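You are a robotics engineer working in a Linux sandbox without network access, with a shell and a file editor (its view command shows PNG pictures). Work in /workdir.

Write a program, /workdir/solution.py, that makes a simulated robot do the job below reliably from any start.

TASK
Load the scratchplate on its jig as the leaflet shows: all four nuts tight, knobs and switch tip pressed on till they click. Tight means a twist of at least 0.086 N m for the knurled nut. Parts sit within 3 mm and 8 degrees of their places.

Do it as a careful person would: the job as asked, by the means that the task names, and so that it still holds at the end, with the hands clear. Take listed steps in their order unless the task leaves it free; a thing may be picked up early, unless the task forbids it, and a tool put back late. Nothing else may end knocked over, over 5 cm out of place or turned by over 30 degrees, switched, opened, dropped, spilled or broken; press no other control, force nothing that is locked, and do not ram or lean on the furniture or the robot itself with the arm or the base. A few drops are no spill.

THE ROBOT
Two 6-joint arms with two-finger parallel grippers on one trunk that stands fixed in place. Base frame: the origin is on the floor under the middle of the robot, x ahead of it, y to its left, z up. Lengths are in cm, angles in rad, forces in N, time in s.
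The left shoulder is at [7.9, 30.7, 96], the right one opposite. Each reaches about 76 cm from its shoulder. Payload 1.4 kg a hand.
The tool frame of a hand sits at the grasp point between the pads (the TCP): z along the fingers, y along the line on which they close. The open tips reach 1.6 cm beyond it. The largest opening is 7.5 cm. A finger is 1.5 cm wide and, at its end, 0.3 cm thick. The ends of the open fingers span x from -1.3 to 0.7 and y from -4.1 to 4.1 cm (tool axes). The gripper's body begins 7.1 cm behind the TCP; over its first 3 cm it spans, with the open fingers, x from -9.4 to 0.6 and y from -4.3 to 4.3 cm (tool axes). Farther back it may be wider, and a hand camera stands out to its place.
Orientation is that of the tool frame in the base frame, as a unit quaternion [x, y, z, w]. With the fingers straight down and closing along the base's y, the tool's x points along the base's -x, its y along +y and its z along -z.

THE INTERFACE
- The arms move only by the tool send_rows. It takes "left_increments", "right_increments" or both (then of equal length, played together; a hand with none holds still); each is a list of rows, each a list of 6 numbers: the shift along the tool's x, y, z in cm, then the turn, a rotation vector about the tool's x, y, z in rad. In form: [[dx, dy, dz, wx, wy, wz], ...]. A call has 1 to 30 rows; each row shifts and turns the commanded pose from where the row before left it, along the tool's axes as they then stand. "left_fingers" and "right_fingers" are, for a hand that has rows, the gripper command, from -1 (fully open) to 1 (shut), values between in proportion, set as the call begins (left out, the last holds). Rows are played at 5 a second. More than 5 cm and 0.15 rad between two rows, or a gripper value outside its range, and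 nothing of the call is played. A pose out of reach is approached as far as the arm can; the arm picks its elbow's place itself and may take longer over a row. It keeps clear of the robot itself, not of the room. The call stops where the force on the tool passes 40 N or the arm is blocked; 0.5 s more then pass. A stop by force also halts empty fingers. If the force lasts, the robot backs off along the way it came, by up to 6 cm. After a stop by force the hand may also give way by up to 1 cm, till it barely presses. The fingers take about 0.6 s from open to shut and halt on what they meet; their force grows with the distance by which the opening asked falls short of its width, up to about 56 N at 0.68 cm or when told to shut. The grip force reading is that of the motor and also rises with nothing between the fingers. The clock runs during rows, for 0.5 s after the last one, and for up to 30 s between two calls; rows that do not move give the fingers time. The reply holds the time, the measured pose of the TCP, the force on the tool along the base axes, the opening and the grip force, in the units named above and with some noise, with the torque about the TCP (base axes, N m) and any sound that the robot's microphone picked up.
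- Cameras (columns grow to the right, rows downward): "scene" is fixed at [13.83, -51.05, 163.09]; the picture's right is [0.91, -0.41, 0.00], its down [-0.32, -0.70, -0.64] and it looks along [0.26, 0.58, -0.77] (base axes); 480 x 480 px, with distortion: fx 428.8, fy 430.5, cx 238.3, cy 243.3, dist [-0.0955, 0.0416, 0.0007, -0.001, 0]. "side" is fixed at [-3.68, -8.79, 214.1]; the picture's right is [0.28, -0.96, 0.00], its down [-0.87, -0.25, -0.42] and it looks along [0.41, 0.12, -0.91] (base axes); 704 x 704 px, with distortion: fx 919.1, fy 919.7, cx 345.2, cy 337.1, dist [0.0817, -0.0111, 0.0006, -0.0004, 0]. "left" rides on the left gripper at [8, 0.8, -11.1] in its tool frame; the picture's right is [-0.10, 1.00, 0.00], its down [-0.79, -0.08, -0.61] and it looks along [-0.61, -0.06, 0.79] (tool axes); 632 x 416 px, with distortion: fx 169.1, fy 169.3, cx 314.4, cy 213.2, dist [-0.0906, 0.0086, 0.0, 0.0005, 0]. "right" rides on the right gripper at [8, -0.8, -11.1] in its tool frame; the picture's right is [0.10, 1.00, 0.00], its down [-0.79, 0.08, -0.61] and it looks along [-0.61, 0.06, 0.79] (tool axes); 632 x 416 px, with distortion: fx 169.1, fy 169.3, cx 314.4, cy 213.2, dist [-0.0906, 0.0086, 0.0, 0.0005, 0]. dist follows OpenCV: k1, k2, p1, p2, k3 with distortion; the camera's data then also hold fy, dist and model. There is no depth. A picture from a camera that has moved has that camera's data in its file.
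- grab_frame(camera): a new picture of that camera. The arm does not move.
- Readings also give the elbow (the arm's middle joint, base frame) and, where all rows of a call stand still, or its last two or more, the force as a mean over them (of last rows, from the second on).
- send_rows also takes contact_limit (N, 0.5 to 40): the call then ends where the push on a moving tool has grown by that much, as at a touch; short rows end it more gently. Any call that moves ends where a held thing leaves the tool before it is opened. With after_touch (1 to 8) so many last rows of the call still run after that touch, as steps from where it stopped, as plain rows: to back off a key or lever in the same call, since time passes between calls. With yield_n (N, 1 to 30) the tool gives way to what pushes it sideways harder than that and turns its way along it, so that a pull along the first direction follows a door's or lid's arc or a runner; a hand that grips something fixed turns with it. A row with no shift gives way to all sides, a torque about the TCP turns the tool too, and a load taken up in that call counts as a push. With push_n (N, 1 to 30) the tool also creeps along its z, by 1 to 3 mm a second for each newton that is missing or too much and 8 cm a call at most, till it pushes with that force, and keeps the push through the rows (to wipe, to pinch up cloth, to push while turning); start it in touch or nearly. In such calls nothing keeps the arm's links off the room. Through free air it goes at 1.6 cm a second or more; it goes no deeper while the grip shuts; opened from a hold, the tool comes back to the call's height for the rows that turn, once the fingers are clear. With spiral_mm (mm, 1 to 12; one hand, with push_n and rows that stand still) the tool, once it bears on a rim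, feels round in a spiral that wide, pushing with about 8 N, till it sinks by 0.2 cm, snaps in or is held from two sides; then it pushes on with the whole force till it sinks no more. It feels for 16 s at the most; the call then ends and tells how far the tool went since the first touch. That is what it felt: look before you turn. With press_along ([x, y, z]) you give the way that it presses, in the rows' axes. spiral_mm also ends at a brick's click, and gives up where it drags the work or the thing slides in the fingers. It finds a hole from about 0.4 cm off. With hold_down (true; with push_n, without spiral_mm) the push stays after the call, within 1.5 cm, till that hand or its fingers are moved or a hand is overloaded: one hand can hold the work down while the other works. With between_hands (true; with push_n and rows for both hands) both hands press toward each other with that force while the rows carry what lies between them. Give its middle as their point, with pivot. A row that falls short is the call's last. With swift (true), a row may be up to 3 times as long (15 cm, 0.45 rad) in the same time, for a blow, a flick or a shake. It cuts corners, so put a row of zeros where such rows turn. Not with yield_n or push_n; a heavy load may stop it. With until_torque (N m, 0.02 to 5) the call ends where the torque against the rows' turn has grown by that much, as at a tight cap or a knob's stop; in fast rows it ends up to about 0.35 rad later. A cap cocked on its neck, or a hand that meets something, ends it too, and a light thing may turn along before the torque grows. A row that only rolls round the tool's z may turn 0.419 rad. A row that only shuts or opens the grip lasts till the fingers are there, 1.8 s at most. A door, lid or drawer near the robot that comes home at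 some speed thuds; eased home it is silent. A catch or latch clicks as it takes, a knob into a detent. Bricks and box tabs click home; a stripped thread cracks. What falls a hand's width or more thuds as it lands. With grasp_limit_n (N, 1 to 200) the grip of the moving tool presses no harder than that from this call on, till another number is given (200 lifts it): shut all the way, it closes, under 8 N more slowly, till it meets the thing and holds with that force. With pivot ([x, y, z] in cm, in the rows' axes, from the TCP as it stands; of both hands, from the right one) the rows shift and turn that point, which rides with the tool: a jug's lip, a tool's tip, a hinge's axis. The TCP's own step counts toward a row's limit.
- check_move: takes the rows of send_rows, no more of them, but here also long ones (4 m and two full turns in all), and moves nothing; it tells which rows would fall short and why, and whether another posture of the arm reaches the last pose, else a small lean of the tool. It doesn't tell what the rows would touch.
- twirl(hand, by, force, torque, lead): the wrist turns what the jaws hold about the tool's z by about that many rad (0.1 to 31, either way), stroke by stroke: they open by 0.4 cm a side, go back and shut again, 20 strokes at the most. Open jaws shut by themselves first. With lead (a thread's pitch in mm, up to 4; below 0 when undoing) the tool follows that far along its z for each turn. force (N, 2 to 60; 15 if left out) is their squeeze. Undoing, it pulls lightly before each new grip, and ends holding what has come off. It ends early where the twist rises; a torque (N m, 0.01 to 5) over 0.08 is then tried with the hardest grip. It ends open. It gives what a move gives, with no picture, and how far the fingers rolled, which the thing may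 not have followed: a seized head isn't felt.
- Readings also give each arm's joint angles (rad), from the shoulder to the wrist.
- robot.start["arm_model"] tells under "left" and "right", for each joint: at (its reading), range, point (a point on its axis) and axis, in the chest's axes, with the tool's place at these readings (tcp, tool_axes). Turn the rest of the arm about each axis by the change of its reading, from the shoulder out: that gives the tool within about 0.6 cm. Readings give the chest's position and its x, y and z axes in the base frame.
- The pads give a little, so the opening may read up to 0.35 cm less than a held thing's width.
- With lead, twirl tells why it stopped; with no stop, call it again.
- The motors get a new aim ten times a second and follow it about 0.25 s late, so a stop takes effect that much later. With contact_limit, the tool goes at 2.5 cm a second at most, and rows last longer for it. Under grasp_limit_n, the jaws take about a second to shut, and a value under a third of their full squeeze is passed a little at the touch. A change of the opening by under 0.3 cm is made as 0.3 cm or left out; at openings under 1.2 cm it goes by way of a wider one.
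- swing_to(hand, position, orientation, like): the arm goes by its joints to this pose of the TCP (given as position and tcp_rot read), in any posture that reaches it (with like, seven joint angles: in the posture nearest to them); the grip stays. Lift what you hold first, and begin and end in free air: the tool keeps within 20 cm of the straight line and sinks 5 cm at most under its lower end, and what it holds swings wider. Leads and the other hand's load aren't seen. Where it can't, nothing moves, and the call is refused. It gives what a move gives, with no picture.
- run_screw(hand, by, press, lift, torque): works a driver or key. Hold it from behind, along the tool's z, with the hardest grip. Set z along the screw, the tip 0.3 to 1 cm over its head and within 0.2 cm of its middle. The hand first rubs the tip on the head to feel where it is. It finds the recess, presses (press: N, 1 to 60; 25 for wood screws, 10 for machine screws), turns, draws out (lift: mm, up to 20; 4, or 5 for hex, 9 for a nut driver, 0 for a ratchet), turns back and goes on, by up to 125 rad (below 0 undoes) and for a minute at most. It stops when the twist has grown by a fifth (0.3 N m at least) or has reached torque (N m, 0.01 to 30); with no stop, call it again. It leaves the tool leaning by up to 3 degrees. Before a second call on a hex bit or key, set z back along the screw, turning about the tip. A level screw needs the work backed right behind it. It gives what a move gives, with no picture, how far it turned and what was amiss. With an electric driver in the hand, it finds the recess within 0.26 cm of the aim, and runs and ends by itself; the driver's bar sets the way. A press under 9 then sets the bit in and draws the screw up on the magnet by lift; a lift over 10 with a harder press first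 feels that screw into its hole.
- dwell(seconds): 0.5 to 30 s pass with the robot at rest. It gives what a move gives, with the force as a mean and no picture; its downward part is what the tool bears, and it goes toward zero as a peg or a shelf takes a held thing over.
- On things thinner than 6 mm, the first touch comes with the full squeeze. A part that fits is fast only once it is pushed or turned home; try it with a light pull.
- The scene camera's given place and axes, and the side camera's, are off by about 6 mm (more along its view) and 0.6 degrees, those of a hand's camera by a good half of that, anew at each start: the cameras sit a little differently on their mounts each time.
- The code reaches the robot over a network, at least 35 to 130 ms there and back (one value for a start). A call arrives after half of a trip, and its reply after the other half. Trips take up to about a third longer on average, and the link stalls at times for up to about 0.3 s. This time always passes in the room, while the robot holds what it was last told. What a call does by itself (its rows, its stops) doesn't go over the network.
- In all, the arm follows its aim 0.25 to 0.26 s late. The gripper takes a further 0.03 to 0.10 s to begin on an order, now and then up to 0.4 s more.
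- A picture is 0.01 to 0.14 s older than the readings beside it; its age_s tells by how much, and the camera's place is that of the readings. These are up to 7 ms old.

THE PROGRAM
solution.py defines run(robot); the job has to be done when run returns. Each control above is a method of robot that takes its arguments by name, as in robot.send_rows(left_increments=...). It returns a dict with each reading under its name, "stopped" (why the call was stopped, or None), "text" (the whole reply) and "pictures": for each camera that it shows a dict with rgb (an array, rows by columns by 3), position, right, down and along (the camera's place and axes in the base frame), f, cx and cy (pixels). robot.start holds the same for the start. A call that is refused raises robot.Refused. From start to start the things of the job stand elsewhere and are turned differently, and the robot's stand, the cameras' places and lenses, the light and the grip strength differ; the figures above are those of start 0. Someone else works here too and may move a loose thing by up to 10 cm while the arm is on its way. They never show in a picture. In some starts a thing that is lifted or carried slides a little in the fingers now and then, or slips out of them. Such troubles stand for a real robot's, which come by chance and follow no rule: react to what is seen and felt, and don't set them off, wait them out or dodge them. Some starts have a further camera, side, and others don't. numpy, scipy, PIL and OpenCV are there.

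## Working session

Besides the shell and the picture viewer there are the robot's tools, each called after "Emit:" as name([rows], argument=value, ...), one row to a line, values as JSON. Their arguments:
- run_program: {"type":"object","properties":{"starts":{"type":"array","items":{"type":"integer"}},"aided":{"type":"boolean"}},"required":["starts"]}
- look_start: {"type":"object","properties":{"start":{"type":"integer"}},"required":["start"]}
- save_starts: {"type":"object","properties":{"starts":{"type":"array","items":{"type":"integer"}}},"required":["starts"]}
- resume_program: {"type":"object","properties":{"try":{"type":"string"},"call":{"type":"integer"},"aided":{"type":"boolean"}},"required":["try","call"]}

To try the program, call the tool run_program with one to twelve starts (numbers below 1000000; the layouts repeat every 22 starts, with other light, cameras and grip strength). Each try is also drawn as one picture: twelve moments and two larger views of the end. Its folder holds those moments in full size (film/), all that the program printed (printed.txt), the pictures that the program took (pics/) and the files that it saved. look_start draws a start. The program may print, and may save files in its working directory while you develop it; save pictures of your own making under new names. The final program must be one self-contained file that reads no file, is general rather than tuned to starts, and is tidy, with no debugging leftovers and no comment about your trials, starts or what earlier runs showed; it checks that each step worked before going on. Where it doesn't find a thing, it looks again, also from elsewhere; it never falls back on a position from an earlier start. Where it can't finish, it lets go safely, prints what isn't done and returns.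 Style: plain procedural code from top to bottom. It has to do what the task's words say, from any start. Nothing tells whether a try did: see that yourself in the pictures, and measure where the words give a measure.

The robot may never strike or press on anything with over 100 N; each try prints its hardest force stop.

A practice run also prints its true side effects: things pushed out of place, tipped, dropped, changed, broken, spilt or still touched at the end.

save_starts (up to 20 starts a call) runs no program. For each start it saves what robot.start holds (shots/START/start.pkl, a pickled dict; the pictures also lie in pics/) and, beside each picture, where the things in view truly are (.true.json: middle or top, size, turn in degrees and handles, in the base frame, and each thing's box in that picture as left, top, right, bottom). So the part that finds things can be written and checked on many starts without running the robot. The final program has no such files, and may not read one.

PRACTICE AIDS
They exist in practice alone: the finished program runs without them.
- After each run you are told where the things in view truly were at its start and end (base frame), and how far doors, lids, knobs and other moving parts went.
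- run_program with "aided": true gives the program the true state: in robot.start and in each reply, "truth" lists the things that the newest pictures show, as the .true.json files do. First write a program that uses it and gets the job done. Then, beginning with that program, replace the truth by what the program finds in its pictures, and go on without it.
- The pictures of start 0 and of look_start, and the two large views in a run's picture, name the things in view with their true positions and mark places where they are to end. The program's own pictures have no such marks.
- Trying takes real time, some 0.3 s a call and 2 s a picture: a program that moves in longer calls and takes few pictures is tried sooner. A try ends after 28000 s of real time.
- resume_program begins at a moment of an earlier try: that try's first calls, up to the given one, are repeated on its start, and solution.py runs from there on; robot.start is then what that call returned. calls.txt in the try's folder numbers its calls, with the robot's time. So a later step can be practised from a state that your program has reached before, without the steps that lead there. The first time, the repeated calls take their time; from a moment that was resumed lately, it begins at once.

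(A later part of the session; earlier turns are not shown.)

```bash
cd /workdir; cat src/d_plan.py
```

```text
# ---------------------------------------------------------------- the room

POSTS = [(6.8, 10.4), (7.0, -5.6), (-6.2, 10.4)]
POST_TOP = 3.6
STAND = (0.0, -32.6)  # the middle of the two rails on which the plate can be set down
MAP_CELL = 0.1
MAP_X, MAP_Y = np.arange(-45, 30, MAP_CELL), np.arange(-70, 40, MAP_CELL)
MARGINS = (0.1, 0.25, 0.5)

# The robot's own beam and its left pedestal as boxes. Balls round the wrist and round the hand: their middles, and
# the radii that they need toward the robot and toward the wall.
ROBOT_BOXES = np.array([[(-6, -42.6, 78.7), (15.1, 42.6, 85)], [(-6, 24.4, 80), (9.6, 35.6, 98.5)]])
WRIST_BALLS = [((0, 0, 0), 4.3, 3.3), ((4.5, 0, 0), 4.3, 3.5), ((0, 0, 7.4), 4.3, 4.0)]
HAND_BALLS = [((8.5, 0, -11.5), 3.3, 2.1)] + [((x, side * y, z), *radii) for side in (1, -1) for x, y, z, *radii in (
    (0, 4, -8.5, 3.7, 1.5), (-8.5, 4, -8.5, 3.7, 1.5), (0, 3.5, 0.5, 2.7, -np.inf), (-3, 4.5, -4, 2.85, -np.inf))]


def cells(points):
    return (np.clip((points[..., 0] - MAP_X[0]) / MAP_CELL + 0.5, 0, len(MAP_X) - 1).astype(int),
            np.clip((points[..., 1] - MAP_Y[0]) / MAP_CELL + 0.5, 0, len(MAP_Y) - 1).astype(int))


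def round_kernel(radius):
    return cv2.getStructuringElement(cv2.MORPH_ELLIPSE, (2 * int(round(radius / MAP_CELL)) + 1,) * 2)


def paint(parts):
    """A map of the heights of the jig and of some parts."""
    blocks = [(JIG_TOP, JIG_OUTLINE)] + [(POST_TOP, disc(1.2, post)) for post in POSTS]
    for part in parts:
        for solid in bodies(part["kind"]):
            points = apply(part["pose"], corners(solid))
            blocks.append((points[:, 2].max(), points[:, :2]))
    heights = np.zeros((len(MAP_X), len(MAP_Y)), np.float32)
    for height, outline in sorted(blocks, key=lambda block: block[0]):
        spots = np.round((outline - [MAP_X[0], MAP_Y[0]])[:, ::-1] / MAP_CELL * 16).astype(np.int32)
        cv2.fillConvexPoly(heights, cv2.convexHull(spots), float(height), shift=4)
    return heights


def level_tops():
    """A map of the heights of what a part can lie on."""
    return paint([part for part in state["parts"] if part["kind"] in ("plate", "strip")])


def support(point):
    return float(level_tops()[cells(np.asarray(point))])


def map_room(views):
    """Find the bare bench top, the wall at its side, and what else stands on it."""
    layers = [colour_layer([view], "green", 0.0, MAP_X[::4], MAP_Y[::4]) for view in views]
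    green = cv2.resize(np.sort(layers, 0)[-2], (len(MAP_Y), len(MAP_X))) > 0.45
    near = (MAP_X > -22) & (MAP_X < 5)
    state["wall"] = MAP_Y[green[near].mean(0) > 0.4].max(initial=14.0) + 0.3
    front = MAP_X[green[:, (MAP_Y > -40) & (MAP_Y < 14)].mean(1) > 0.5].min(initial=-10.0)
    known = cv2.dilate(paint(state["parts"]), round_kernel(1.5)) + cv2.dilate(paint([]), round_kernel(4.0)) > 0
    other = (~green & ~known & (MAP_X > front + 1.5)[:, None] & (MAP_Y < state["wall"] - 1.5)).astype(np.uint8)
    thin, bulky = (cv2.morphologyEx(other, cv2.MORPH_OPEN, round_kernel(radius)) for radius in (0.4, 1.5))
    state["stand"] = paint([part for part in state["parts"] if part["kind"] == "plate"]) > paint([])
    state["ground"] = np.minimum(2.5 * MAP_CELL * cv2.distanceTransform(bulky, cv2.DIST_L2, 3)
                                 + np.float32(0.7) * thin, 14)
    state["ground"][:, MAP_Y > state["wall"]] = 99
    loose = [part for part in state["parts"] if part["kind"] not in ("plate", "strip")]
    state["bare"] = green | (cv2.dilate(paint(loose) - paint([]), round_kernel(1.0)) > 0) & (state["ground"] == 0)


def height_maps(but=None):
    """Heights of everything but one part, widened by each of the margins."""
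    heights = np.maximum(state["ground"], paint([part for part in state["parts"] if part is not but]))
    return [cv2.dilate(heights, round_kernel(margin)) for margin in MARGINS]


def finger_probes(levels, spacing):
    rows = []
    for z in levels:
        back, thick = (np.interp(-z, (-1.6, 1.16, 4.84, 7), values)
                       for values in ((-0.5, -2.9, -6.3, -7.5), (0.28, 0.76, 2.3, 2.6)))
        rows += [(0.63, 0, z), (0.63, thick / 2, z), (back, 0, z)]
        rows += [(0.63 + share * (back - 0.63), thick + share * (0.28 - thick), z)
                 for share in np.linspace(0, 1, int((0.63 - back) / spacing) + 2)]
    return np.array(rows)


TIP_PROBES = finger_probes((1.6, 1.3, 1.0, 0.6, 0.2, -0.3, -0.8, -1.4), 0.3)
ROOT_PROBES = finger_probes(np.arange(-2.0, -7.0, -0.8), 0.9)
BODY_PROBES = np.array([(x, y, z) for x in np.linspace(0.7, -9.4, 7) for y in np.linspace(-4.6, 4.6, 7) for z in (-7, -10.2)]
                       + [(-9.6, y, z) for y in np.linspace(-4.6, 4.6, 9) for z in (-7.3, -8.0, -8.7, -9.4)]
                       + [(x, y, z) for x, z in ((3, -10.5), (5, -10.8), (7, -11.2), (9.0, -10.3), (10.5, -12.2)) for y in (-2.1, 0, 2.1)])


def clearance(poses, opening, maps, extra=np.zeros((0, 3))):
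    """How many of the margins the hand, and extra points in its frame, keep at each pose."""
    def clear(points, layers, gap):
        spots = np.einsum("kij,nj->kni", poses[:, :3, :3], points) + poses[:, None, :3, 3]
        index = cells(spots)
        return sum((spots[..., 2] > layer[index] + gap).all(1).astype(int) for layer in layers)

    tips, roots = (np.vstack([on_finger(probes, side, opening) for side in (1, -1)]) for probes in (TIP_PROBES, ROOT_PROBES))
    return (clear(np.vstack([tips, extra]), maps, 0.02) * clear(roots, maps[2:], 0.2)
            * clear(BODY_PROBES, maps[2:], 0.4))


def arm_room(hand, poses):
    """The arm's slack at bench poses; negative also where it would meet the wall or the robot, or was blocked lately."""
    reads = read_pose(hand, poses)
    joints = inverse(hand, reads)[0]
    link = shift(apply(reads, WRIST)) @ turn(2, joints[:, 0]) @ turn(1, joints[:, 1:4].sum(1) - np.pi)
    room, bench = slack(hand, reads), inv(state["bench"] @ to_pose(state[hand]["errors"][:6]))
    for frames, balls in ((link, WRIST_BALLS), (reads, HAND_BALLS)):
        for point, to_robot, to_wall in balls:
            middle = apply(frames, point)
            mirrored = middle * [1, SIDE[hand], 1]
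            gaps = [np.linalg.norm(mirrored - np.clip(mirrored, *block), axis=1) - to_robot for block in ROBOT_BOXES]
            room = np.minimum(room, 0.15 * np.min(gaps + [state["wall"] - apply(bench, middle)[:, 1] - to_wall], 0))
    for posture in state[hand]["barred"]:
        room = np.minimum(room, np.linalg.norm(joints - posture, axis=1) - 0.08)
    return room


def raised(pose, by):
    return shift(0, 0, by) @ pose


def merit(hand, poses, opening, maps):
    """How good tool poses are to come down to; minus infinity where they are not possible."""
    scores = np.full(len(poses), -np.inf)
    room = arm_room(hand, poses)
    good = np.flatnonzero(room > 0.08)
    if len(good):
        room = np.minimum(room[good], arm_room(hand, raised(poses[good], 6)) + 0.05)
        margins = clearance(poses[good], opening, maps) * (room > 0.08)
        scores[good] = np.array([-np.inf, -2.0, -0.7, 0.0])[margins] + 5 * (np.minimum(room, 0.4) - 0.4)
    return scores


# ------------------------------------------------------------------ travel

PARKING = {"left": (28, 30, 95), "right": (28, -38, 95)}


def outward(hand, point):
    """The heading from an arm's shoulder to a bench point."""
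    way = np.asarray(point)[:2] - apply(inv(state["bench"]), [6, 30 * SIDE[hand], 96])[:2]
    return np.arctan2(way[1], way[0])


def easiest(hand, corner, heading=None):
    """The pose at a place that the arm takes most easily."""
    leans = np.arange(-0.5, 0.9, 0.1)
    poses = hand_pose(corner, outward(hand, corner) if heading is None else heading, leans)
    return poses[np.argmax(np.minimum(arm_room(hand, poses), 0.45) - 0.1 * abs(leans - 0.15))]


def held_probes(hand):
    part = state[hand]["held"]
    if part is None:
        return np.zeros((0, 3))
    return apply(part["grip"], np.vstack([edge_points(solid["outline"], height, 0.5)[:, 0] for solid in bodies(part["kind"])
                                          for height in (solid["bottom"], solid["top"])]))


def by_joints(hand, start, end):
    """Bench poses between two, with all joints turning evenly."""
    first, last = inverse(hand, read_pose(hand, np.array([start, end])))[0]
    count = int(max(norm(corner_of(end) - corner_of(start)) / 2.6, norm(last - first) / 0.12)) + 2
    return list(true_pose(hand, forward(hand, np.linspace(first, last, count + 1)[1:-1])))


def crossings(hand, up, over):
    """Ways from one pose to another, as lists of poses between them, the plainest first."""
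    yield []
    yield by_joints(hand, up, over)
    middle = (corner_of(up) + corner_of(over)) / 2
    for nearer, higher in ((0, 0), (0, 4), (8, 4), (16, 8)):
        via = easiest(hand, middle + apply(turn(2, outward(hand, middle)), (-nearer, 0, higher)))
        yield by_joints(hand, up, via) + [via] + by_joints(hand, via, over)


def travel(hand, goal, opening=None, settled=True):
    """Go straight up, across at a safe height and straight down to a pose."""
    arm = state[hand]
    start, maps, extra = arm["aim"], height_maps(arm["held"]), held_probes(hand)
    a, b = corner_of(start), corner_of(goal)
    width = max(reading(hand, "gripper_width"), opening or 0)
    floor = min(0.03, arm_room(hand, np.array([start, goal])).min() - 0.03)
    for below, margins in ((0.7, 3), (0.3, 1)):
        for height in (0, 4, 5.5, 7, 8.5, 10, 12, 15, 19):
            up, over = raised(start, max(0, height - a[2])), raised(goal, max(0, height - b[2]))
            ends = np.array([up, over])
            if arm_room(hand, ends).min() < floor or clearance(raised(ends, -below), width, maps, extra).min() < margins:
                continue
            for via in crossings(hand, up, over):
                corners_on_way = [up] + via + [over]
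                path = np.array(sum((between(p, q, 0.7) for p, q in zip(corners_on_way, corners_on_way[1:])), []))
                if arm_room(hand, path).min() > floor and clearance(raised(path, -below), width, maps, extra).min() >= margins:
                    poses = [up, up] * int(height > a[2]) + via + [over] + [over, goal] * int(height > b[2])
                    arm["parked"] = False
                    if settle(hand, *poses, within=0.15, opening=opening) if settled else move(hand, *poses, opening=opening):
                        return
                    raise barring(hand, goal, "the arm was stopped on its way")
    raise barring(hand, goal, "there is no free way")


def barring(hand, goal, why):
    """Keep the planning away from a pose that the arm did not get to; returns the exception that says so."""
    state[hand]["barred"].append(inverse(hand, read_pose(hand, goal))[0])
    return Blocked(why)


def back_off():
    """After an arm was blocked, move it a little: up if it is low, else to where it has most room."""
    for hand in SIDE:
        if not state[hand]["parked"]:
            here = where(hand)
            ways = np.array([(0, 0, 3)] if corner_of(here)[2] < 7 else
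                            [(x, y, z) for x in (-2, 0, 2) for y in (-2, 0, 2) for z in (0, 2)])
            way = state["bench"][:3, :3] @ ways[np.argmax(arm_room(hand, shift(ways) @ here))]
            play(hand, [shift(way * share) @ state[hand]["command"] for share in (0.3, 0.7, 1, 1)])
            state[hand]["aim"] = where(hand)


def park(hand):
    """Put an arm up and out of the other one's way."""
    if not state[hand]["parked"]:
        goal = true_pose(hand, hand_pose(PARKING[hand], 0, 0))
        halfway = (corner_of(state[hand]["aim"]) + corner_of(goal)) / 2
        if corner_of(state[hand]["aim"])[2] < 14:
            travel(hand, easiest(hand, [*halfway[:2], 15.0]), settled=False)
        move(hand, goal, step=4)
        state[hand]["parked"] = True


# ------------------------------------------------------------------- grips

PAD = np.array([(0.62, 0, 1.6), (-0.49, 0, 1.57), (-1.3, 0, 0.64), (-1.3, 0, -1.16), (0.64, 0, -1.16)])
ALONG, ACROSS, ANY_WAY = (0, np.pi), (-np.pi / 2, np.pi / 2), np.arange(24) * np.pi / 12

LEANS = (*np.arange(-0.6, 0.65, 0.1), *np.arange(0.7, 1.01, 0.05))
HANDY = (-18, -5)
OFF_MIDDLE = (0, -1.2, 1.2, -2.0, 2.0, -2.6, 2.6)

# Where each kind may be held: the place (x, y), the lowest point of the fingers, the height of the contact,
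# the width, the headings, and how much worse it is than the best grip.
GRIPS = {
    "pickup": [(x, 0, 0.65, 1.55, 1.39, ALONG, 0.5 * abs(x)) for x in OFF_MIDDLE] + [(0, 0, 0.65, 1.55, 6.6, ACROSS, 1.5)],
    "cap": [(x, 0, floor, contact, 1.84, ALONG, worse + 0.5 * abs(x)) for x in OFF_MIDDLE
            for floor, contact, worse in ((0.6, 1.3, 0), (1.15, 1.55, 1.2))] + [(0, 0, 0.6, 1.3, 6.98, ACROSS, 2.0)],
    "switch": [(0, 0, 1.75, 2.25, 1.76, ALONG, 0), (0, 0, 1.75, 2.25, 1.53, ACROSS, 0), (0, 0, 2.62, 3.0, 0.87, ANY_WAY, 1.2)],
    "jack": [(0, 0, 1.4, 1.9, 1.85, ALONG, 0), (0, 0, 1.4, 1.9, 2.35, ACROSS, 0), (0, 0, 2.28, 2.7, 0.91, ANY_WAY, 1.2)],
    "pot": [(0, 0, 0.55, 1.0, 2.38, np.add.outer(ALONG, (-0.2, 0, 0.2)).ravel(), 0),
            (0, 0, 1.42, 1.9, 0.86, ANY_WAY, 0.5)],
    "plate": [(0.4, 4.8, -0.3, 0.1, 3.68, (0,), 0.3), (0.4, -0.8, -0.3, 0.1, 3.68, (0,), 0)],
    "nut": [(0, 0, -0.2, 0.2, 1.52, ANY_WAY, 0), (0, 0, 0.04, 0.25, 1.52, ANY_WAY, 0.6)],
    "knob": [(0, 0, 0.35, 0.8, 1.9, ANY_WAY, 0)],
    "tip": [(0, 0, 0.5, 0.9, 0.84, ANY_WAY, 0)],
}


def pad_pose(lean, floor, contact):
    """Tool pose, heading along x, whose pads end at a floor and have their middle on the z axis at the contact."""
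    pose = hand_pose((0, 0, 0), 0, lean)
    outline = apply(pose, PAD)
    pose, outline = raised(pose, floor - outline[:, 2].min()), outline + [0, 0, floor - outline[:, 2].min()]
    crossings = [p[0] + (q[0] - p[0]) * (contact - p[2]) / (q[2] - p[2])
                 for p, q in zip(outline, np.roll(outline, -1, 0)) if (p[2] - contact) * (q[2] - contact) < 0]
    lowest = outline[outline[:, 2] < floor + (contact - floor) / 3, 0].mean()
    return shift(-(0.7 * np.mean(crossings) + 0.3 * lowest), 0, 0) @ pose


def grips(kind, tight):
    """Ways to hold a kind: tool poses in its frame, widths and merits. tight adds poorer ones for narrow places."""
    offsets = [(0, 0)] + [(-0.33, 0), (0.3, 0), (0, 0.35), (-0.33, 0.35)] * tight
    rows = [(flat(x, y, heading) @ shift(forth, 0, up) @ pad_pose(lean, floor, contact), width,
             -worse - 0.8 * abs(lean - 0.15) - 2 * (abs(forth) + up) - 40 * max(0, lean - 0.72) ** 2 * (kind == "plate"))
            for x, y, floor, contact, width, headings, worse in GRIPS[kind] for forth, up in offsets if up < contact - floor
            for lean in LEANS for heading in headings]
    return [np.array(column) for column in zip(*rows)]


def merits(hand, poses, openings, maps):
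    scores = np.zeros(len(poses))
    for opening in np.unique(openings):
        scores[openings == opening] = merit(hand, poses[openings == opening], min(opening, FULL_OPENING), maps)
    return scores


def approaches(hand, pose, ways, maps, slants=()):
    """For each way to hold a part at a pose: the merit, the tool's pose and its opening when it comes down.

    The hand may also come at one of some slants, rolled and turned; the part then rights itself between the pads."""
    tools, widths = pose @ ways[0], ways[1]
    options = [(0.0, tools, widths + 1.1), (-0.8, tools, widths + 0.6)]
    options += [(np.where(widths < 3, -2.0, -np.inf), tools @ shift(0, aside, 0), widths + 1.2) for aside in (-0.48, 0.48)]
    pads = shift(apply(tools, (0, 0, 1.3))) @ turn(2, np.arctan2(tools[:, 1, 1], tools[:, 0, 1]) - np.pi / 2)
    may_sink = np.clip(corner_of(tools)[:, 2] - pose[2, 3] - 0.05, 0, 0.4)
    for bank, skew in slants:
        for gap, worse in ((1.2, 0.8), (0.8, 2.0)):
            openings = widths + gap + 2 * abs(skew)
            lifts = shift(0, 0, np.maximum(openings / 2 * np.sin(abs(bank)) - may_sink, 0))
            options.append((np.where(widths < 3, -worse - 18 * bank ** 2 - 4 * abs(skew), -np.inf),
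                            lifts @ pads @ turn(2, skew) @ turn(0, bank) @ inv(pads) @ tools, openings))
    scores = np.array([bonus + merits(hand, poses, openings, maps) for bonus, poses, openings in options])
    best = np.argmax(scores, 0), np.arange(len(tools))
    poses, openings = (np.array([option[k] for option in options])[best] for k in (1, 2))
    return scores[best], inv(pose) @ poses, openings


def slants_for(kind, tight):
    """The rolls and turns of the hand that a kind puts up with."""
    long = kind in ("pickup", "cap")
    banks = (-0.4, -0.22, 0, 0.22, 0.4) * long or (-0.52, -0.38, -0.22, 0.22, 0.38, 0.52) * (tight and kind not in ("plate", "nut"))
    return [(bank, skew) for bank in banks for skew in ((-0.4, -0.2, 0, 0.2, 0.4) if long and tight else (0,)) if bank or skew]


def twins(kind, pose):
    """The poses in which a kind looks the same."""
    return pose @ turn(2, np.arange(0, 2 * np.pi - 0.01, np.pi / 12 if kind in ROUND else PERIODS.get(kind, np.pi)))


def best_move(hand, start, targets, ways, maps):
    """The best way from some approaches to one of some targets; its merit is minus infinity if there is none."""
    scores, tools, openings = start
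    usable = np.flatnonzero(np.isfinite(scores))
    best = dict(merit=-np.inf)
    for target in targets if len(usable) else ():
        total = (scores + ways[2])[usable] + merits(hand, target @ ways[0][usable], ways[1][usable] + 0.6, maps)
        if total.max() > best["merit"]:
            k = usable[np.argmax(total)]
            best = dict(merit=total.max(), hand=hand, approach=tools[k], opening=min(openings[k], FULL_OPENING),
                        grip=ways[0][k], width=ways[1][k], target=target)
    return best


def free_places(kind, stance, maps, count=10):
    """Poses in which a kind, standing as it does about the origin, fits on the bare bench: a group for each handy spot."""
    room = cv2.distanceTransform((state["bare"] & (maps[0] == 0)).astype(np.uint8), cv2.DIST_L2, 3) * MAP_CELL
    points = points_of(kind, stance)[:, :2]
    outline = edge_points(points[ConvexHull(points).vertices], 0, 0.6)[:, 0]
    spots = np.stack(np.meshgrid(np.arange(-27, 6.0), np.arange(-46, 18.0), indexing="ij"), -1).reshape(-1, 2)
    spots, yaws = spots[room[cells(spots)] > 0.8], np.arange(12) * np.pi / 6
    gaps = np.array([room[cells(spots[:, None] + apply(turn(2, yaw), outline)[:, :2])].min(1) for yaw in yaws]).T
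    costs = np.linalg.norm(spots - HANDY, axis=1) - 5 * np.minimum(gaps, 2.0).mean(1)
    chosen = []
    for k in np.argsort(costs):
        if len(chosen) < count and gaps[k].max() > 0.5 and all(norm(spots[k] - spots[other]) > 5.5 for other in chosen):
            chosen.append(k)
    return [flat(*spots[k], yaws[gaps[k] > 0.5]) @ stance for k in chosen]


def stops(part, maps):
    """Groups of poses in which a part can be set down on its way, the likeliest group first."""
    kind = part["kind"]
    if kind == "plate":
        return [[resting(kind, STAND[0] + dx, STAND[1] + dy, yaw) for dy in (0.8, 1.7) for yaw in (0, -0.15, -0.3)]
                for dx in (-2.6, -3.6)]
    period = 0.1 if kind in ROUND else PERIODS.get(kind, np.pi)
    return [group[(yaw_of(group) + 0.01) % (2 * np.pi) < period] for group in free_places(kind, np.eye(4), maps)]


def plan_drag(part, targets, ways, maps):
    """The best way to drag a flat-topped part with the fingertips to where it is easier to take."""
    pose, base, top = part["pose"], bodies(part["kind"])[0], bodies(part["kind"])[-1]
    free = (maps[0] == 0).astype(np.uint8)
    room = (cv2.distanceTransform(free, cv2.DIST_L2, 3) - cv2.distanceTransform(1 - free, cv2.DIST_L2, 3)) * MAP_CELL
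    outline = apply(pose, base["rim"][:, 0])
    spots = apply(pose, (top["rim"][:, 0] - 0.3 * top["rim"][:, 2])[::2] + [0, 0, top["top"]])
    index, heading, lean = (grid.ravel() for grid in np.meshgrid(
        np.arange(len(spots)), np.arange(-1.2, 1.21, 0.2), np.arange(0.1, 0.95, 0.1)))
    tools = {hand: hand_pose(spots[index], outward(hand, pose[:3, 3]) + heading, lean) for hand in SIDE}
    starts = {hand: merit(hand, tools[hand], 0.0, maps) - lean - (hand == "right") for hand in SIDE}
    best = dict(merit=-np.inf, final=False)
    for length in (3, 5.5, 8):
        for angle in np.pi + np.arange(-7, 9) * np.pi / 8:
            way = np.array([np.cos(angle), np.sin(angle), 0])
            gaps = room[cells(outline + np.linspace(0, length, 12)[:, None, None] * way)].min(1)
            if gaps.min() < min(gaps[0], 0.5) - 0.1 or not state["bare"][cells(pose[:3, 3] + length * way)]:
                continue
            ahead = apply(inv(pose), spots + 1.3 * way)
            steady = (ahead @ base["planes"][:-2, :3].T + base["planes"][:-2, 3]).max(1) < 0
            for hand in SIDE:
                scores = np.where(steady[index], starts[hand], -np.inf)
                likely = np.argsort(-scores)[:150]
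                scores = np.min([scores[likely]] + [merit(hand, shift(share * length * way) @ tools[hand][likely], 0.0, maps)
                                                    for share in (0.33, 0.67, 1)], 0) - 1.5 - 0.1 * length
                if scores.max() > best["merit"]:
                    start = approaches("left", shift(length * way) @ pose, ways, maps)
                    onward = max(best_move("left", start, targets, ways, maps)["merit"], (start[0] + ways[2]).max() - 2, -7)
                    if 0.5 * scores.max() + onward > best["merit"]:
                        best = dict(merit=0.5 * scores.max() + onward, hand=hand, drag=length * way, final=False,
                                    approach=inv(pose) @ tools[hand][likely[np.argmax(scores)]])
    return best


def plan_move(part, target, tight=False):
    """The next move that brings a part to a target: straight there, or to a place where it can be taken anew."""
    kind, maps = part["kind"], height_maps(part)
    ways, targets = grips(kind, tight), twins(kind, target)
    starts = {hand: approaches(hand, part["pose"], ways, maps, slants_for(kind, tight)) for hand in SIDE}
    plan = dict(best_move("left", starts["left"], targets, ways, maps), final=True)
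    for group in stops(part, maps) if plan["merit"] < -2.5 else ():
        for stop in group:
            firsts = [best_move(hand, starts[hand], twins(kind, stop), ways, maps) for hand in SIDE]
            first = max(firsts, key=lambda option: option["merit"] - 0.3 * (option.get("hand") == "right"))
            if first["merit"] - 1.0 > plan["merit"]:
                onward = max(best_move("left", approaches("left", stop, ways, maps), targets, ways, maps)["merit"], -9)
                total = min(first["merit"], onward) + 0.3 * max(first["merit"], onward) - 1.0
                if total > plan["merit"]:
                    plan = dict(first, merit=total, final=False, onward=onward)
        if plan.get("onward", -9) > -1.6 and plan["merit"] > -8.0:
            break
    if tight:
        return plan
    if plan["merit"] < -3.2 and kind in ("pickup", "knob") and part.get("drags", 0) < 3:
        plan = max(plan, plan_drag(part, targets, ways, maps), key=lambda option: option["merit"])
    if plan["merit"] < -5:
        plan = max(plan, plan_move(part, target, True), key=lambda option: option["merit"])
    if not np.isfinite(plan["merit"]) and kind == "cap":
        plan = plan_drag(part, targets, ways, maps)
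    return plan


def plan_righting(part):
    """The next move for a fallen part: nearly a quarter turn toward upright, or to a place where there is room for that."""
    kind, pose, maps = part["kind"], part["pose"], height_maps(part)
    body = np.vstack([corners(solid) for solid in bodies(kind) if np.ptp(solid["outline"]) > 1 or kind == "tip"])
    top = pose[:3, 2] if pose[2, 2] > -0.8 else pose[:3, 1]
    lying = grounded(kind, turn(2, -np.arctan2(top[1], top[0])) @ pose)
    low, high = apply(lying, body).min(0), apply(lying, body).max(0)
    lying, contact, (length, width, _) = shift(*-(low + high)[:2] / 2) @ lying, (low + high)[2] / 2, high - low
    standing = grounded(kind, turn(1, -1.3) @ lying, 0.05)
    rows = [(inv(lying) @ flat(x, 0, heading) @ pad_pose(lean, max(0.06, contact - 0.55), contact), size,
             -2 * x - 0.5 * abs(lean - 0.15) - 4 * max(0, -0.45 - lean) - (headings is ACROSS))
            for headings, size, places in ((ALONG, width, (0, 0.2, 0.4)), (ACROSS, length, (0,))) if size < 7
            for x in places for heading in headings for lean in np.arange(-0.65, 0.9, 0.05)]
    ways = [np.array(column) for column in zip(*rows)]
    turning = [ways[0], ways[1], np.where(ways[1] == width, ways[2], -np.inf)]

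    def best(starts, targets, ways):
        return max((best_move(hand, starts[hand], targets, ways, maps) for hand in SIDE),
                   key=lambda option: option["merit"] - 0.7 * (option.get("hand") == "right"))

    groups, rising = free_places(kind, lying, maps, 6), inv(lying) @ standing
    starts = {hand: approaches(hand, pose, ways, maps) for hand in SIDE}
    plan = best(starts, [stop @ rising for group in groups for stop in group], turning)
    starts = {hand: approaches(hand, pose, ways, maps, [(0, -0.3), (0, 0.3)]) for hand in SIDE}
    for group in groups:
        for stop in group if plan["merit"] < -3.5 else ():
            first = best(starts, [stop], ways)
            if first["merit"] - 1.5 > plan["merit"]:
                onward = best({hand: approaches(hand, stop, ways, maps) for hand in SIDE}, group @ rising, turning)
                if min(first["merit"], onward["merit"]) - 1.5 > plan["merit"]:
                    plan = dict(first, merit=min(first["merit"], onward["merit"]) - 1.5)
    return dict(plan, final=False)
```

```bash
cd /workdir; cat src/e_hands.py
```

```text
# ------------------------------------------------------------------ survey

LOOKOUTS = {"left": [(-8, 6), (-19, 9), (-19, -6), (-19, -22), (-19, -38), (-6, -32), (-4, -14)],
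            "right": [(-14, -20), (-6, -22), (-6, -38), (-20, -40), (-20, -26)]}


def lookout(hand, spot, height=13.0):
    """A pose within reach that has the hand's camera as nearly as may be over a spot."""
    heading = outward(hand, spot)
    back, lean = (grid.ravel() for grid in np.meshgrid(np.arange(0, 40, 2.0), (-0.3, -0.15, 0, 0.15, 0.3), indexing="ij"))
    poses = hand_pose((0, 0, height), heading, lean)
    way = np.array(spot) - np.outer(back, [np.cos(heading), np.sin(heading)]) - apply(poses, (8, 0, -11))[:, :2]
    poses = shift(*way.T) @ poses
    return poses[np.argmax(arm_room(hand, poses) > 0.1)]


def vantage(hand, point, bearing):
    """A free pose from which the hand's camera sees a point closely and slantwise from a bearing, or None."""
    heading, lean, slant, distance = (grid.ravel() for grid in np.meshgrid(
        np.arange(24) * np.pi / 12, np.arange(-0.3, 1.0, 0.15), (0.6, 0.75, 0.9), (13.0, 15.0, 17.0, 20.0, 23.0), indexing="ij"))
    way = np.stack([np.cos(bearing) * np.cos(slant), np.sin(bearing) * np.cos(slant), np.sin(slant)], -1)
    cameras = hand_pose((0, 0, 0), heading, lean) @ state[hand]["mount"]
    cameras[:, :3, 3] = point + way * distance[:, None]
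    poses, (right, down, along) = cameras @ inv(state[hand]["mount"]), apply(inv(cameras), point).T
    framed = (abs(right) < 1.45 * along) & (down > -0.95 * along) & (down < 0.25 * abs(right) - 0.12 * along)
    maps = height_maps()
    scores = merit(hand, raised(poses, -0.7), FULL_OPENING, maps) - 0.25 * distance - 2 * slant
    scores[~framed | (clearance(raised(poses, -0.8), FULL_OPENING, maps) < 3)] = -np.inf
    return poses[np.argmax(scores)] if np.isfinite(scores.max()) else None


def take_turn(hand):
    """Get the other arm out of the way. The right one is calibrated when it is first needed."""
    park("right" if hand == "left" else "left")
    if hand == "right" and not state[hand]["practised"]:
        state[hand]["practised"] = True
        look_round(hand, LOOKOUTS[hand][:2])
        practise(hand)


def view_from(hand, pose, opening=FULL_OPENING):
    """A list with the view from a pose; it is empty if the arm does not get there."""
    try:
        travel(hand, pose, opening, settled=False)
    except Blocked:
        back_off()
        return []
    return [look(hand)]


def look_round(hand, spots, height=13.0):
    """Views from over some spots."""
    take_turn(hand)
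    return [view for spot in spots for view in view_from(hand, lookout(hand, spot, height))]


def practise(hand):
    """Views of the jig in varied postures, which teach the arm its errors."""
    views = []
    for corner, heading, opening in (((-2, -4, 8), -0.5, 5.0), ((2, 4, 8), 0.4, 3.5), ((-12, -8, 9), 0.7, 7.5),
                                     ((-14, 2, 9), -0.9, 6.0), ((-16, -14, 9), 1.3, 7.5)):
        pose = easiest(hand, corner, heading)
        if arm_room(hand, pose[None])[0] > 0.1:
            views += view_from(hand, pose, opening)
    return views


def of_kind(kind, placed=None):
    return [part for part in state["parts"] if part["kind"] == kind and placed in (None, part["placed"])]


def add_missing(views, least, region=BENCH_REGION):
    """Add the parts that the views show and that are not known yet; True if none is missing then."""
    for kind, count in COUNTS.items():
        missing = count - len(of_kind(kind))
        if missing:
            state["parts"] += [part for score, part in identify(views, kind, state["parts"], region)[:missing] if score > least]
    return all(len(of_kind(kind)) == count for kind, count in COUNTS.items())


def survey():
    """Find the jig, calibrate the left arm on it, and find the parts and the room round them."""
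    park("right")
    find_jig()
    look("left")
    views = look_round("left", LOOKOUTS["left"]) + practise("left")
    if not add_missing(views, 1.25):
        views += look_round("left", [(2, 10), (4, -16), (-14, 14)], 10.0) + look_round("right", LOOKOUTS["right"])
        add_missing(views, 0.9)
    map_room(views)


def views_round(point):
    """Close views of a point from two sides."""
    views = []
    for hand in SIDE:
        for aside in (0.8, -0.8, 0.0, 1.5, -1.5, 2.4, -2.4):
            pose = vantage(hand, point, outward(hand, point) + np.pi + aside) if len(views) < 2 else None
            if pose is not None:
                take_turn(hand)
                views += view_from(hand, pose)
    return views


def check_places(part, views, checked, bias):
    """Look closely at the likeliest places of a part; add to the checked ones how well it fits there, and in what pose."""
    kind, near, fits = part["kind"], part["pose"][:2, 3], []

    def fitted(views, point):
        fit, pose = fit_stance(views, kind, point, surroundings(dict(pose=shift(point))), bias)
        return fit - np.interp(norm(point[:2] - near), (12, 25), (0, 0.15)), pose

    for point in blots(views, kind, near, 5):
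        fits.append(fitted(nearest_views(views, shift(point), 3), point))
        note("  blot", centre_of(kind, fits[-1][1]), fits[-1][0], fits[-1][1][2, 2])
    for fit, pose in sorted(fits, key=lambda one: -one[0])[:3]:
        point = centre_of(kind, pose)
        if fit > 0.45 and all(norm(point - centre_of(kind, other)) > 1.0 for _, other in checked):
            state["parts"].append(dict(kind=kind, pose=pose, placed=False))
            close = views_round(point)
            state["parts"].pop()
            fit, pose = fitted(close + nearest_views(views, pose, 3 - len(close)), point)
            checked.append((fit * bool(close), right_way_up(close, kind, pose) if kind in HOLES and bias < 0.3 else pose))
            note("  close", centre_of(kind, pose), fit, checked[-1][1][2, 2], len(close), tr(dict(kind=kind, pose=pose)))
            if fit > 0.9:
                return


def seek(part, fallen=False):
    """Look for a part that is not where it was thought to be: near there first, then all over the bench."""
    state["parts"] = [one for one in state["parts"] if one is not part]
    kind, (x, y), views, checked = part["kind"], part["pose"][:2, 3], [], []
    bias = 0.04 if fallen or not upright(part) else 0.3
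    for hand, spots, least in (("left", [(max(x - 6, -24), min(y + 3, 9)), (max(x - 8, -24), y - 8)], 0.7),
                               ("left", LOOKOUTS["left"], 0.55), ("right", LOOKOUTS["right"], 0.45)):
        views += look_round(hand, spots)
        found = [] if kind in COATS and kind != "nut" else [
            (score / 2, one["pose"]) for score, one in identify(views, kind, state["parts"], BENCH_REGION)[:1]]
        if kind in COATS and not (found and found[0][0] > least and not fallen):
            check_places(part, views, checked, bias)
        fit, pose = max(found + checked, key=lambda one: one[0], default=(0, None))
        if fit > least:
            part.update(pose=pose, views=[])
            state["parts"].append(part)
            return
    raise Trouble("the %s was not found" % kind)


def inspect_tip(tip):
    """Find from two sides how the switch tip lies or stands, and which of its ends is the open one."""
    for _ in range(4):
        middle, axis = apply(tip["pose"], (0, 0, 0.78)), tip["pose"][:3, 2]
        along = np.arctan2(axis[1], axis[0]) if abs(axis[2]) < 0.8 else outward("left", middle) + 0.75 * np.pi
        views, ends = [], []
        for hand, quarters in (("left", (0, 2)), ("right", (0, 2)), ("left", (1, 3)), ("right", (1, 3))):
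            for quarter in quarters if hand == "left" or not ends or quarters[0] else ():
                pose = vantage(hand, middle, along + quarter * np.pi / 2) if len(views) < 2 else None
                if pose is not None and quarter not in ends:
                    take_turn(hand)
                    views += view_from(hand, pose)
                    ends = (ends + [quarter])[:len(views)]
        tip["pose"], miss = fit_tip(views, tip["pose"]) if len(views) > 1 else (tip["pose"], np.inf)
        middle, axis = apply(tip["pose"], (0, 0, 0.78)), tip["pose"][:3, 2]
        rays = [view["pose"][:3, 3] - middle for view in views]
        end_on = [hollowness(view, middle, axis, 1.56, 0.84) for view, ray in zip(views, rays) if abs(ray @ axis) > 0.48 * norm(ray)]
        note("tip", ends, miss, apply(tip["pose"], (0, 0, 0.78)), axis, end_on)
        if miss < 0.3 and end_on:
            if sum(end * (hollow - 0.085) for hollow, end in end_on) > 0:
                tip["pose"] = tip["pose"] @ shift(0, 0, 1.56) @ turn(0, np.pi)
            tip["views"] = views
            return
        if miss > 0.6:
            seek(tip)
    raise Trouble("the switch tip could not be made out")


# ---------------------------------------------------------- pick and place

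SQUEEZE = {"cap": 20, "pickup": 30, "plate": 55, "nut": 30, "switch": 30}


def height_of(part):
    return points_of(part["kind"], part["pose"])[:, 2].max()


def surroundings(part):
    """The solids that may hide a part."""
    near = [one for one in state["parts"] if norm(one["pose"][:2, 3] - part["pose"][:2, 3]) < 16]
    return solids(near, part) + [JIG_BODY["planes"]]


def level_frame(tool, point):
    """Level axes at a point, with y along the line on which the fingers close."""
    return flat(point[0], point[1], np.arctan2(tool[1, 1], tool[0, 1]) - np.pi / 2, point[2])


def refit_held(hand, view, spread, pose=None):
    """Refine where the held part sits in the hand; returns how well its edges fit."""
    part = state[hand]["held"]
    pose = part["pose"] if pose is None else pose
    frame = level_frame(view["tool"], apply(view["tool"], (0, 0, 1)))
    part["pose"], fit = fit_pose([view], SHAPES[part["kind"]], pose, np.array(spread), surroundings(part), frame)
    part["grip"] = inv(view["tool"]) @ part["pose"]
    return fit


def find_again(part, view):
    """Correct a loose part's pose by a close view; False if the part has to be planned for anew."""
    kind, before = part["kind"], part["pose"]
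    if kind == "tip":
        found, miss = fit_tip(part["views"] + [view] * 3, before)
        seen = miss < 0.35 and found[:3, 2] @ before[:3, 2] > 0.9
        note("  tip", miss, to_six(inv(before) @ found))
    else:
        found, edges, colours = pin_down([view], kind, before, 0.7, surroundings(part))
        seen = edges + colours > 0.6
        note("  fit", edges, colours, to_six(inv(before) @ found), view["agree"])
    part["doubted"] = not seen and not part.get("doubted")
    if part["doubted"]:
        inspect_tip(part) if kind == "tip" else seek(part, "home" in part or "misses" in part)
    if not seen:
        return not part["doubted"]
    part["pose"] = found
    return norm(found[:3, 3] - before[:3, 3]) < 0.5


def pick(part, plan):
    """Take a part as planned. False if it stood elsewhere or was missed; its pose is then found anew."""
    hand, kind = plan["hand"], part["kind"]
    take_turn(hand)
    tool = part["pose"] @ plan["approach"]
    above = height_of(part) + 0.9 - corner_of(tool)[2]
    travel(hand, raised(tool, above), plan["opening"])
    note("pick", kind, hand, hand_angles(tool))
    if not find_again(part, look(hand)):
        return False
    found = part["pose"]
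    tool = found @ plan["approach"]
    move(hand, raised(tool, above - 0.3), tool, step=0.7, shake=6)
    blocked = lag(hand)[2] < -0.3
    width = 0.0 if blocked else fingers(hand, 0, SQUEEZE.get(kind, 45))
    note("  lag", lag(hand), "width", width, plan["width"], reading(hand, "finger_force"), tr(part))
    crosswise = kind == "switch" and upright(part) and min(width, plan["width"]) > 1.35 and (width > 1.59) != (plan["width"] > 1.6)
    if crosswise or not -0.45 < width - plan["width"] < 0.2:
        fingers(hand, plan["opening"])
        move(hand, raised(tool, above))
        part.update(pose=found @ turn(2, crosswise * np.pi / 2), views=[], misses=part.get("misses", 0) + 1)
        if part["misses"] % 2 == 0 and not crosswise:
            seek(part, True)
        if blocked and part["misses"] > 1:
            raise barring(hand, tool, "the hand was held up on its way down")
        return False
    state[hand]["held"] = part
    if kind == "nut" and 1.0 < found[2, 3] < 2.0:
        state["parts"].append(dict(kind="peg", pose=shift(*found[:2, 3]), placed=True))
    part.update(grip=inv(where(hand)) @ found, planned=inv(plan["grip"]), width=width, placed=False, views=[], home=found)
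    view = look(hand, steady=False)
    guess = view["tool"] @ inv(plan["grip"])
    if np.allclose(plan["grip"][:3, :3], plan["approach"][:3, :3]):
        guess = raised(guess, found[2, 3] - guess[2, 3])
        guess[:3, :3] = found[:3, :3]
        along = level_frame(view["tool"], found[:3, 3])[:3, 0]
        guess[:3, 3] += along * ((found[:3, 3] - guess[:3, 3]) @ along)
    part["grip"] = inv(view["tool"]) @ guess
    if kind != "tip":
        fit = refit_held(hand, view, (0.15, 0.04, 0.03, 0.005, 0.01, 0.04 * (kind not in ROUND)), guess)
        note("  held", fit, to_six(part["grip"] @ plan["grip"]), view["agree"])
    carry(hand, view["tool"])
    points = shown_edges(view, SHAPES[kind], part["pose"], surroundings(part))[:, 0]
    part["looks"] = (points, grain_round(view, part["pose"][None], points)) if len(points) > 10 else None
    return True


def familiarity(view, part, poses):
    """For each of some poses: how much a view shows the held part there as it looked when it was taken."""
    if part["looks"] is None:
        return np.zeros(len(poses))
    points, grain = part["looks"]
    return (grain_round(view, poses, points) * grain).sum((1, 2, 3)) / ((grain ** 2).sum() + 1)


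def slid(hand, view):
    """Find the held part's place in the fingers anew; True if it has slid too far to be put in like that."""
    part = state[hand]["held"]
    if reading(hand, "gripper_width") < min(part["width"] - 0.4, 0.3):
        raise Dropped(hand)
    shape, others, frame = SHAPES[part["kind"]], surroundings(part), level_frame(view["tool"], apply(view["tool"], (0, 0, 1)))
    if part["kind"] == "plate":
        before, (part["pose"], fit) = part["pose"], fit_plate([view], part["pose"], frame)
        part["grip"] = inv(view["tool"]) @ part["pose"]
        note("  plate slid?", fit, to_six(inv(before) @ part["pose"]), tr(part))
        return fit < 0.4 or norm(to_six(inv(before) @ part["pose"]) * [1, 1, 1, 5, 5, 5]) > 0.9
    sinkings = np.arange(0, 0.6, 0.04)
    scores = familiarity(view, part, raised(part["pose"], -sinkings))
    if scores.max() > max(0.6, scores[0] + 0.03):
        part["pose"] = raised(part["pose"], -sinkings[np.argmax(scores)])
        part["grip"] = inv(view["tool"]) @ part["pose"]
    x, z = (grid.ravel() for grid in np.meshgrid(np.linspace(-0.24, 0.24, 5), np.linspace(-0.24, 0.24, 5)))

    def search(forth, up, pitch):
        poses = frame @ shift(forth + x, 0, up + z) @ turn(1, pitch) @ inv(frame) @ part["pose"]
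        scores = (familiarity(view, part, poses) + (part["kind"] != "tip") * edge_scores([view], shape, poses, others)
                  - 0.12 * abs(forth + x) - 0.04 * abs(up + z) - 0.2 * abs(pitch))
        return poses[np.argmax(scores)], scores.max()

    before = search(0, 0, 0)[1]
    found, after = max((search(forth, up, pitch) for forth in (-1.2, -0.6, 0, 0.6, 1.2) for up in (-1.2, -0.6, 0, 0.6)
                        for pitch in (-0.45, -0.3, -0.18, -0.09, 0, 0.09, 0.18, 0.3, 0.45)), key=lambda fit: fit[1])
    note("  slid?", scores[0], scores.max(), sinkings[np.argmax(scores)], before, after, to_six(inv(frame) @ found @ inv(part["pose"]) @ frame)[::2], part["pose"][:3, 3], tr(part))
    if after < before + 0.18:
        return False
    part.update(pose=found, grip=inv(view["tool"]) @ found)
    return True


def misfit(part, target):
    """How far a part is from a target sideways, and how far it is turned."""
    off = to_six(inv(target) @ part["pose"])
    return norm(off[:2]), abs(off[5]) * (part["kind"] not in ROUND)


def align(hand, target, within=0.07):
    """Bring the held part to a pose in free air, by the picture."""
    part = state[hand]["held"]
    for _ in range(3):
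        settle(hand, target @ inv(part["grip"]), within=0.06, tries=2)
        view = look(hand)
        note("  align", to_six(inv(target) @ part["pose"]), view["agree"])
        aside, turned = misfit(part, target)
        if aside < within and turned < 0.01:
            break
    return view


def descend(hand, pose, wiggle=0.04):
    """Go slowly down to a pose, circling a little on the way."""
    start = state[hand]["aim"]
    way = to_six(inv(start) @ pose)
    count = 3 + int(6 * norm(way[:3]))
    path = [shift(wiggle * np.cos(k), wiggle * np.sin(k)) @ start @ to_pose(way * k / count) for k in range(1, count)]
    return glide(hand, path + [pose])


def let_go(hand, gap=0.3):
    """Take the pressure off, open a little and go up clear of the part."""
    part = state[hand]["held"]
    move(hand, where(hand), shake=4)
    fingers(hand, part["width"] + 0.2 + 2 * gap)
    state[hand]["held"] = None
    here = state[hand]["aim"]
    move(hand, raised(here, height_of(part) + 0.9 - corner_of(here)[2]), step=0.8, rest=1)


def set_down(hand, pose):
    """Let the held part down at a pose on the bench."""
    part = state[hand]["held"]
    kind = part["kind"]
    travel(hand, raised(pose, 0.6) @ inv(part["grip"]))
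    if slid(hand, look(hand)):
        descend(hand, raised(state[hand]["aim"], points_of(kind, pose)[:, 2].min() - points_of(kind, part["pose"])[:, 2].min() - 0.15))
    else:
        descend(hand, raised(pose, -0.1) @ inv(part["grip"]))
    carry(hand, where(hand))
    let_go(hand)
    middle = points_of(kind, part["pose"]).mean(0)
    if pose[2, 2] > 0.8:
        pose = flat(0, 0, yaw_of(pose), REST_HEIGHTS[kind] if kind == "plate" else support(middle))
    part["pose"] = shift(*(middle - points_of(kind, pose).mean(0))[:2]) @ pose


def put_aside(hand):
    """Put the held part down to take it anew: on a bare place, or else where it was taken from."""
    part = state[hand]["held"]
    kind, maps, home = part["kind"], height_maps(part), part["home"]
    level = grounded(kind, shift(*-home[:2, 3]) @ home, 0.3 * (kind == "nut"))
    poses = np.vstack([home[None]] + ([] if kind == "plate" else free_places(kind, level, maps)))
    tools = poses @ inv(part["planned"])
    angles = np.array([hand_angles(tool)[0] - outward(hand, tool[:3, 3]) for tool in tools])
    scores = merit(hand, tools, part["width"] + 0.8, maps) - 0.04 * np.linalg.norm(poses[:, :2, 3] - HANDY, axis=1)
    scores[0] = -20
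    set_down(hand, poses[np.argmax(scores - 0.3 * abs(wrap(angles)))])


def drag(part, plan):
    """Set the shut fingers on a part's top, drag it over the bench as planned, and look where it has got to."""
    hand, way = plan["hand"], plan["drag"]
    take_turn(hand)
    travel(hand, raised(part["pose"] @ plan["approach"], 1.3), 0.0)
    note("drag", part["kind"], hand, hand_angles(state[hand]["aim"]), way, tr(part))
    if find_again(part, look(hand)):
        tool, part["drags"] = part["pose"] @ plan["approach"], part.get("drags", 0) + 1
        settle(hand, raised(tool, 0.6), within=0.08)
        shares = np.r_[0, 0, 0, np.linspace(0, 1, int(norm(way) / 0.25))]
        glide(hand, shift(np.outer(shares, way)) @ tool, np.minimum(0.15 * np.arange(len(shares)), 0.2 + 0.2 * part["drags"]), 0.5)
        note("  dragged", lag(hand)[:3])
        move(hand, raised(state[hand]["aim"], 2.0), step=0.6)
        part["pose"] = shift(way) @ part["pose"]
        seek(part)
        note("  now", part["pose"][:3, 3], tr(part))


def bring(part, target, put):
    """Take a part to its place, where put(hand, target) fits it, and cope with what goes wrong on the way."""
    stuck = 0
    for hand in SIDE:
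        state[hand]["barred"] = []
    for _ in range(18):
        try:
            for hand in SIDE:
                if state[hand]["held"]:
                    put_aside(hand)
            if not any(one is part for one in state["parts"]):
                seek(part, True)
            if part["kind"] == "tip" and not part["views"]:
                inspect_tip(part)
            plan = plan_move(part, target) if upright(part) else plan_righting(part)
            note("plan", part["kind"], plan.get("hand"), plan["final"], plan["merit"])
            if not np.isfinite(plan["merit"]):
                stuck += 1
                if stuck > 2:
                    raise Trouble("no way was found to take the " + part["kind"])
                for hand in SIDE:
                    state[hand]["barred"] = []
                seek(part)
            elif "drag" in plan:
                drag(part, plan)
            elif not pick(part, plan):
                continue
            elif not plan["final"]:
                set_down(plan["hand"], plan["target"])
                if part["kind"] in COATS and part["home"][2, 2] < 0.8:
                    seek(part, True)
            elif put(plan["hand"], plan["target"]):
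                part["placed"] = True
                return
        except Dropped as dropped:
            hand = dropped.args[0]
            carry(hand, where(hand))
            note("DROPPED", part["kind"], part["pose"][:3, 3], tr(part))
            state[hand]["held"] = None
            state["parts"] = [one for one in state["parts"] if one is not part]
        except Blocked as blocked:
            note("BLOCKED", blocked)
            back_off()
    raise Trouble("the %s could not be put in its place" % part["kind"])
```

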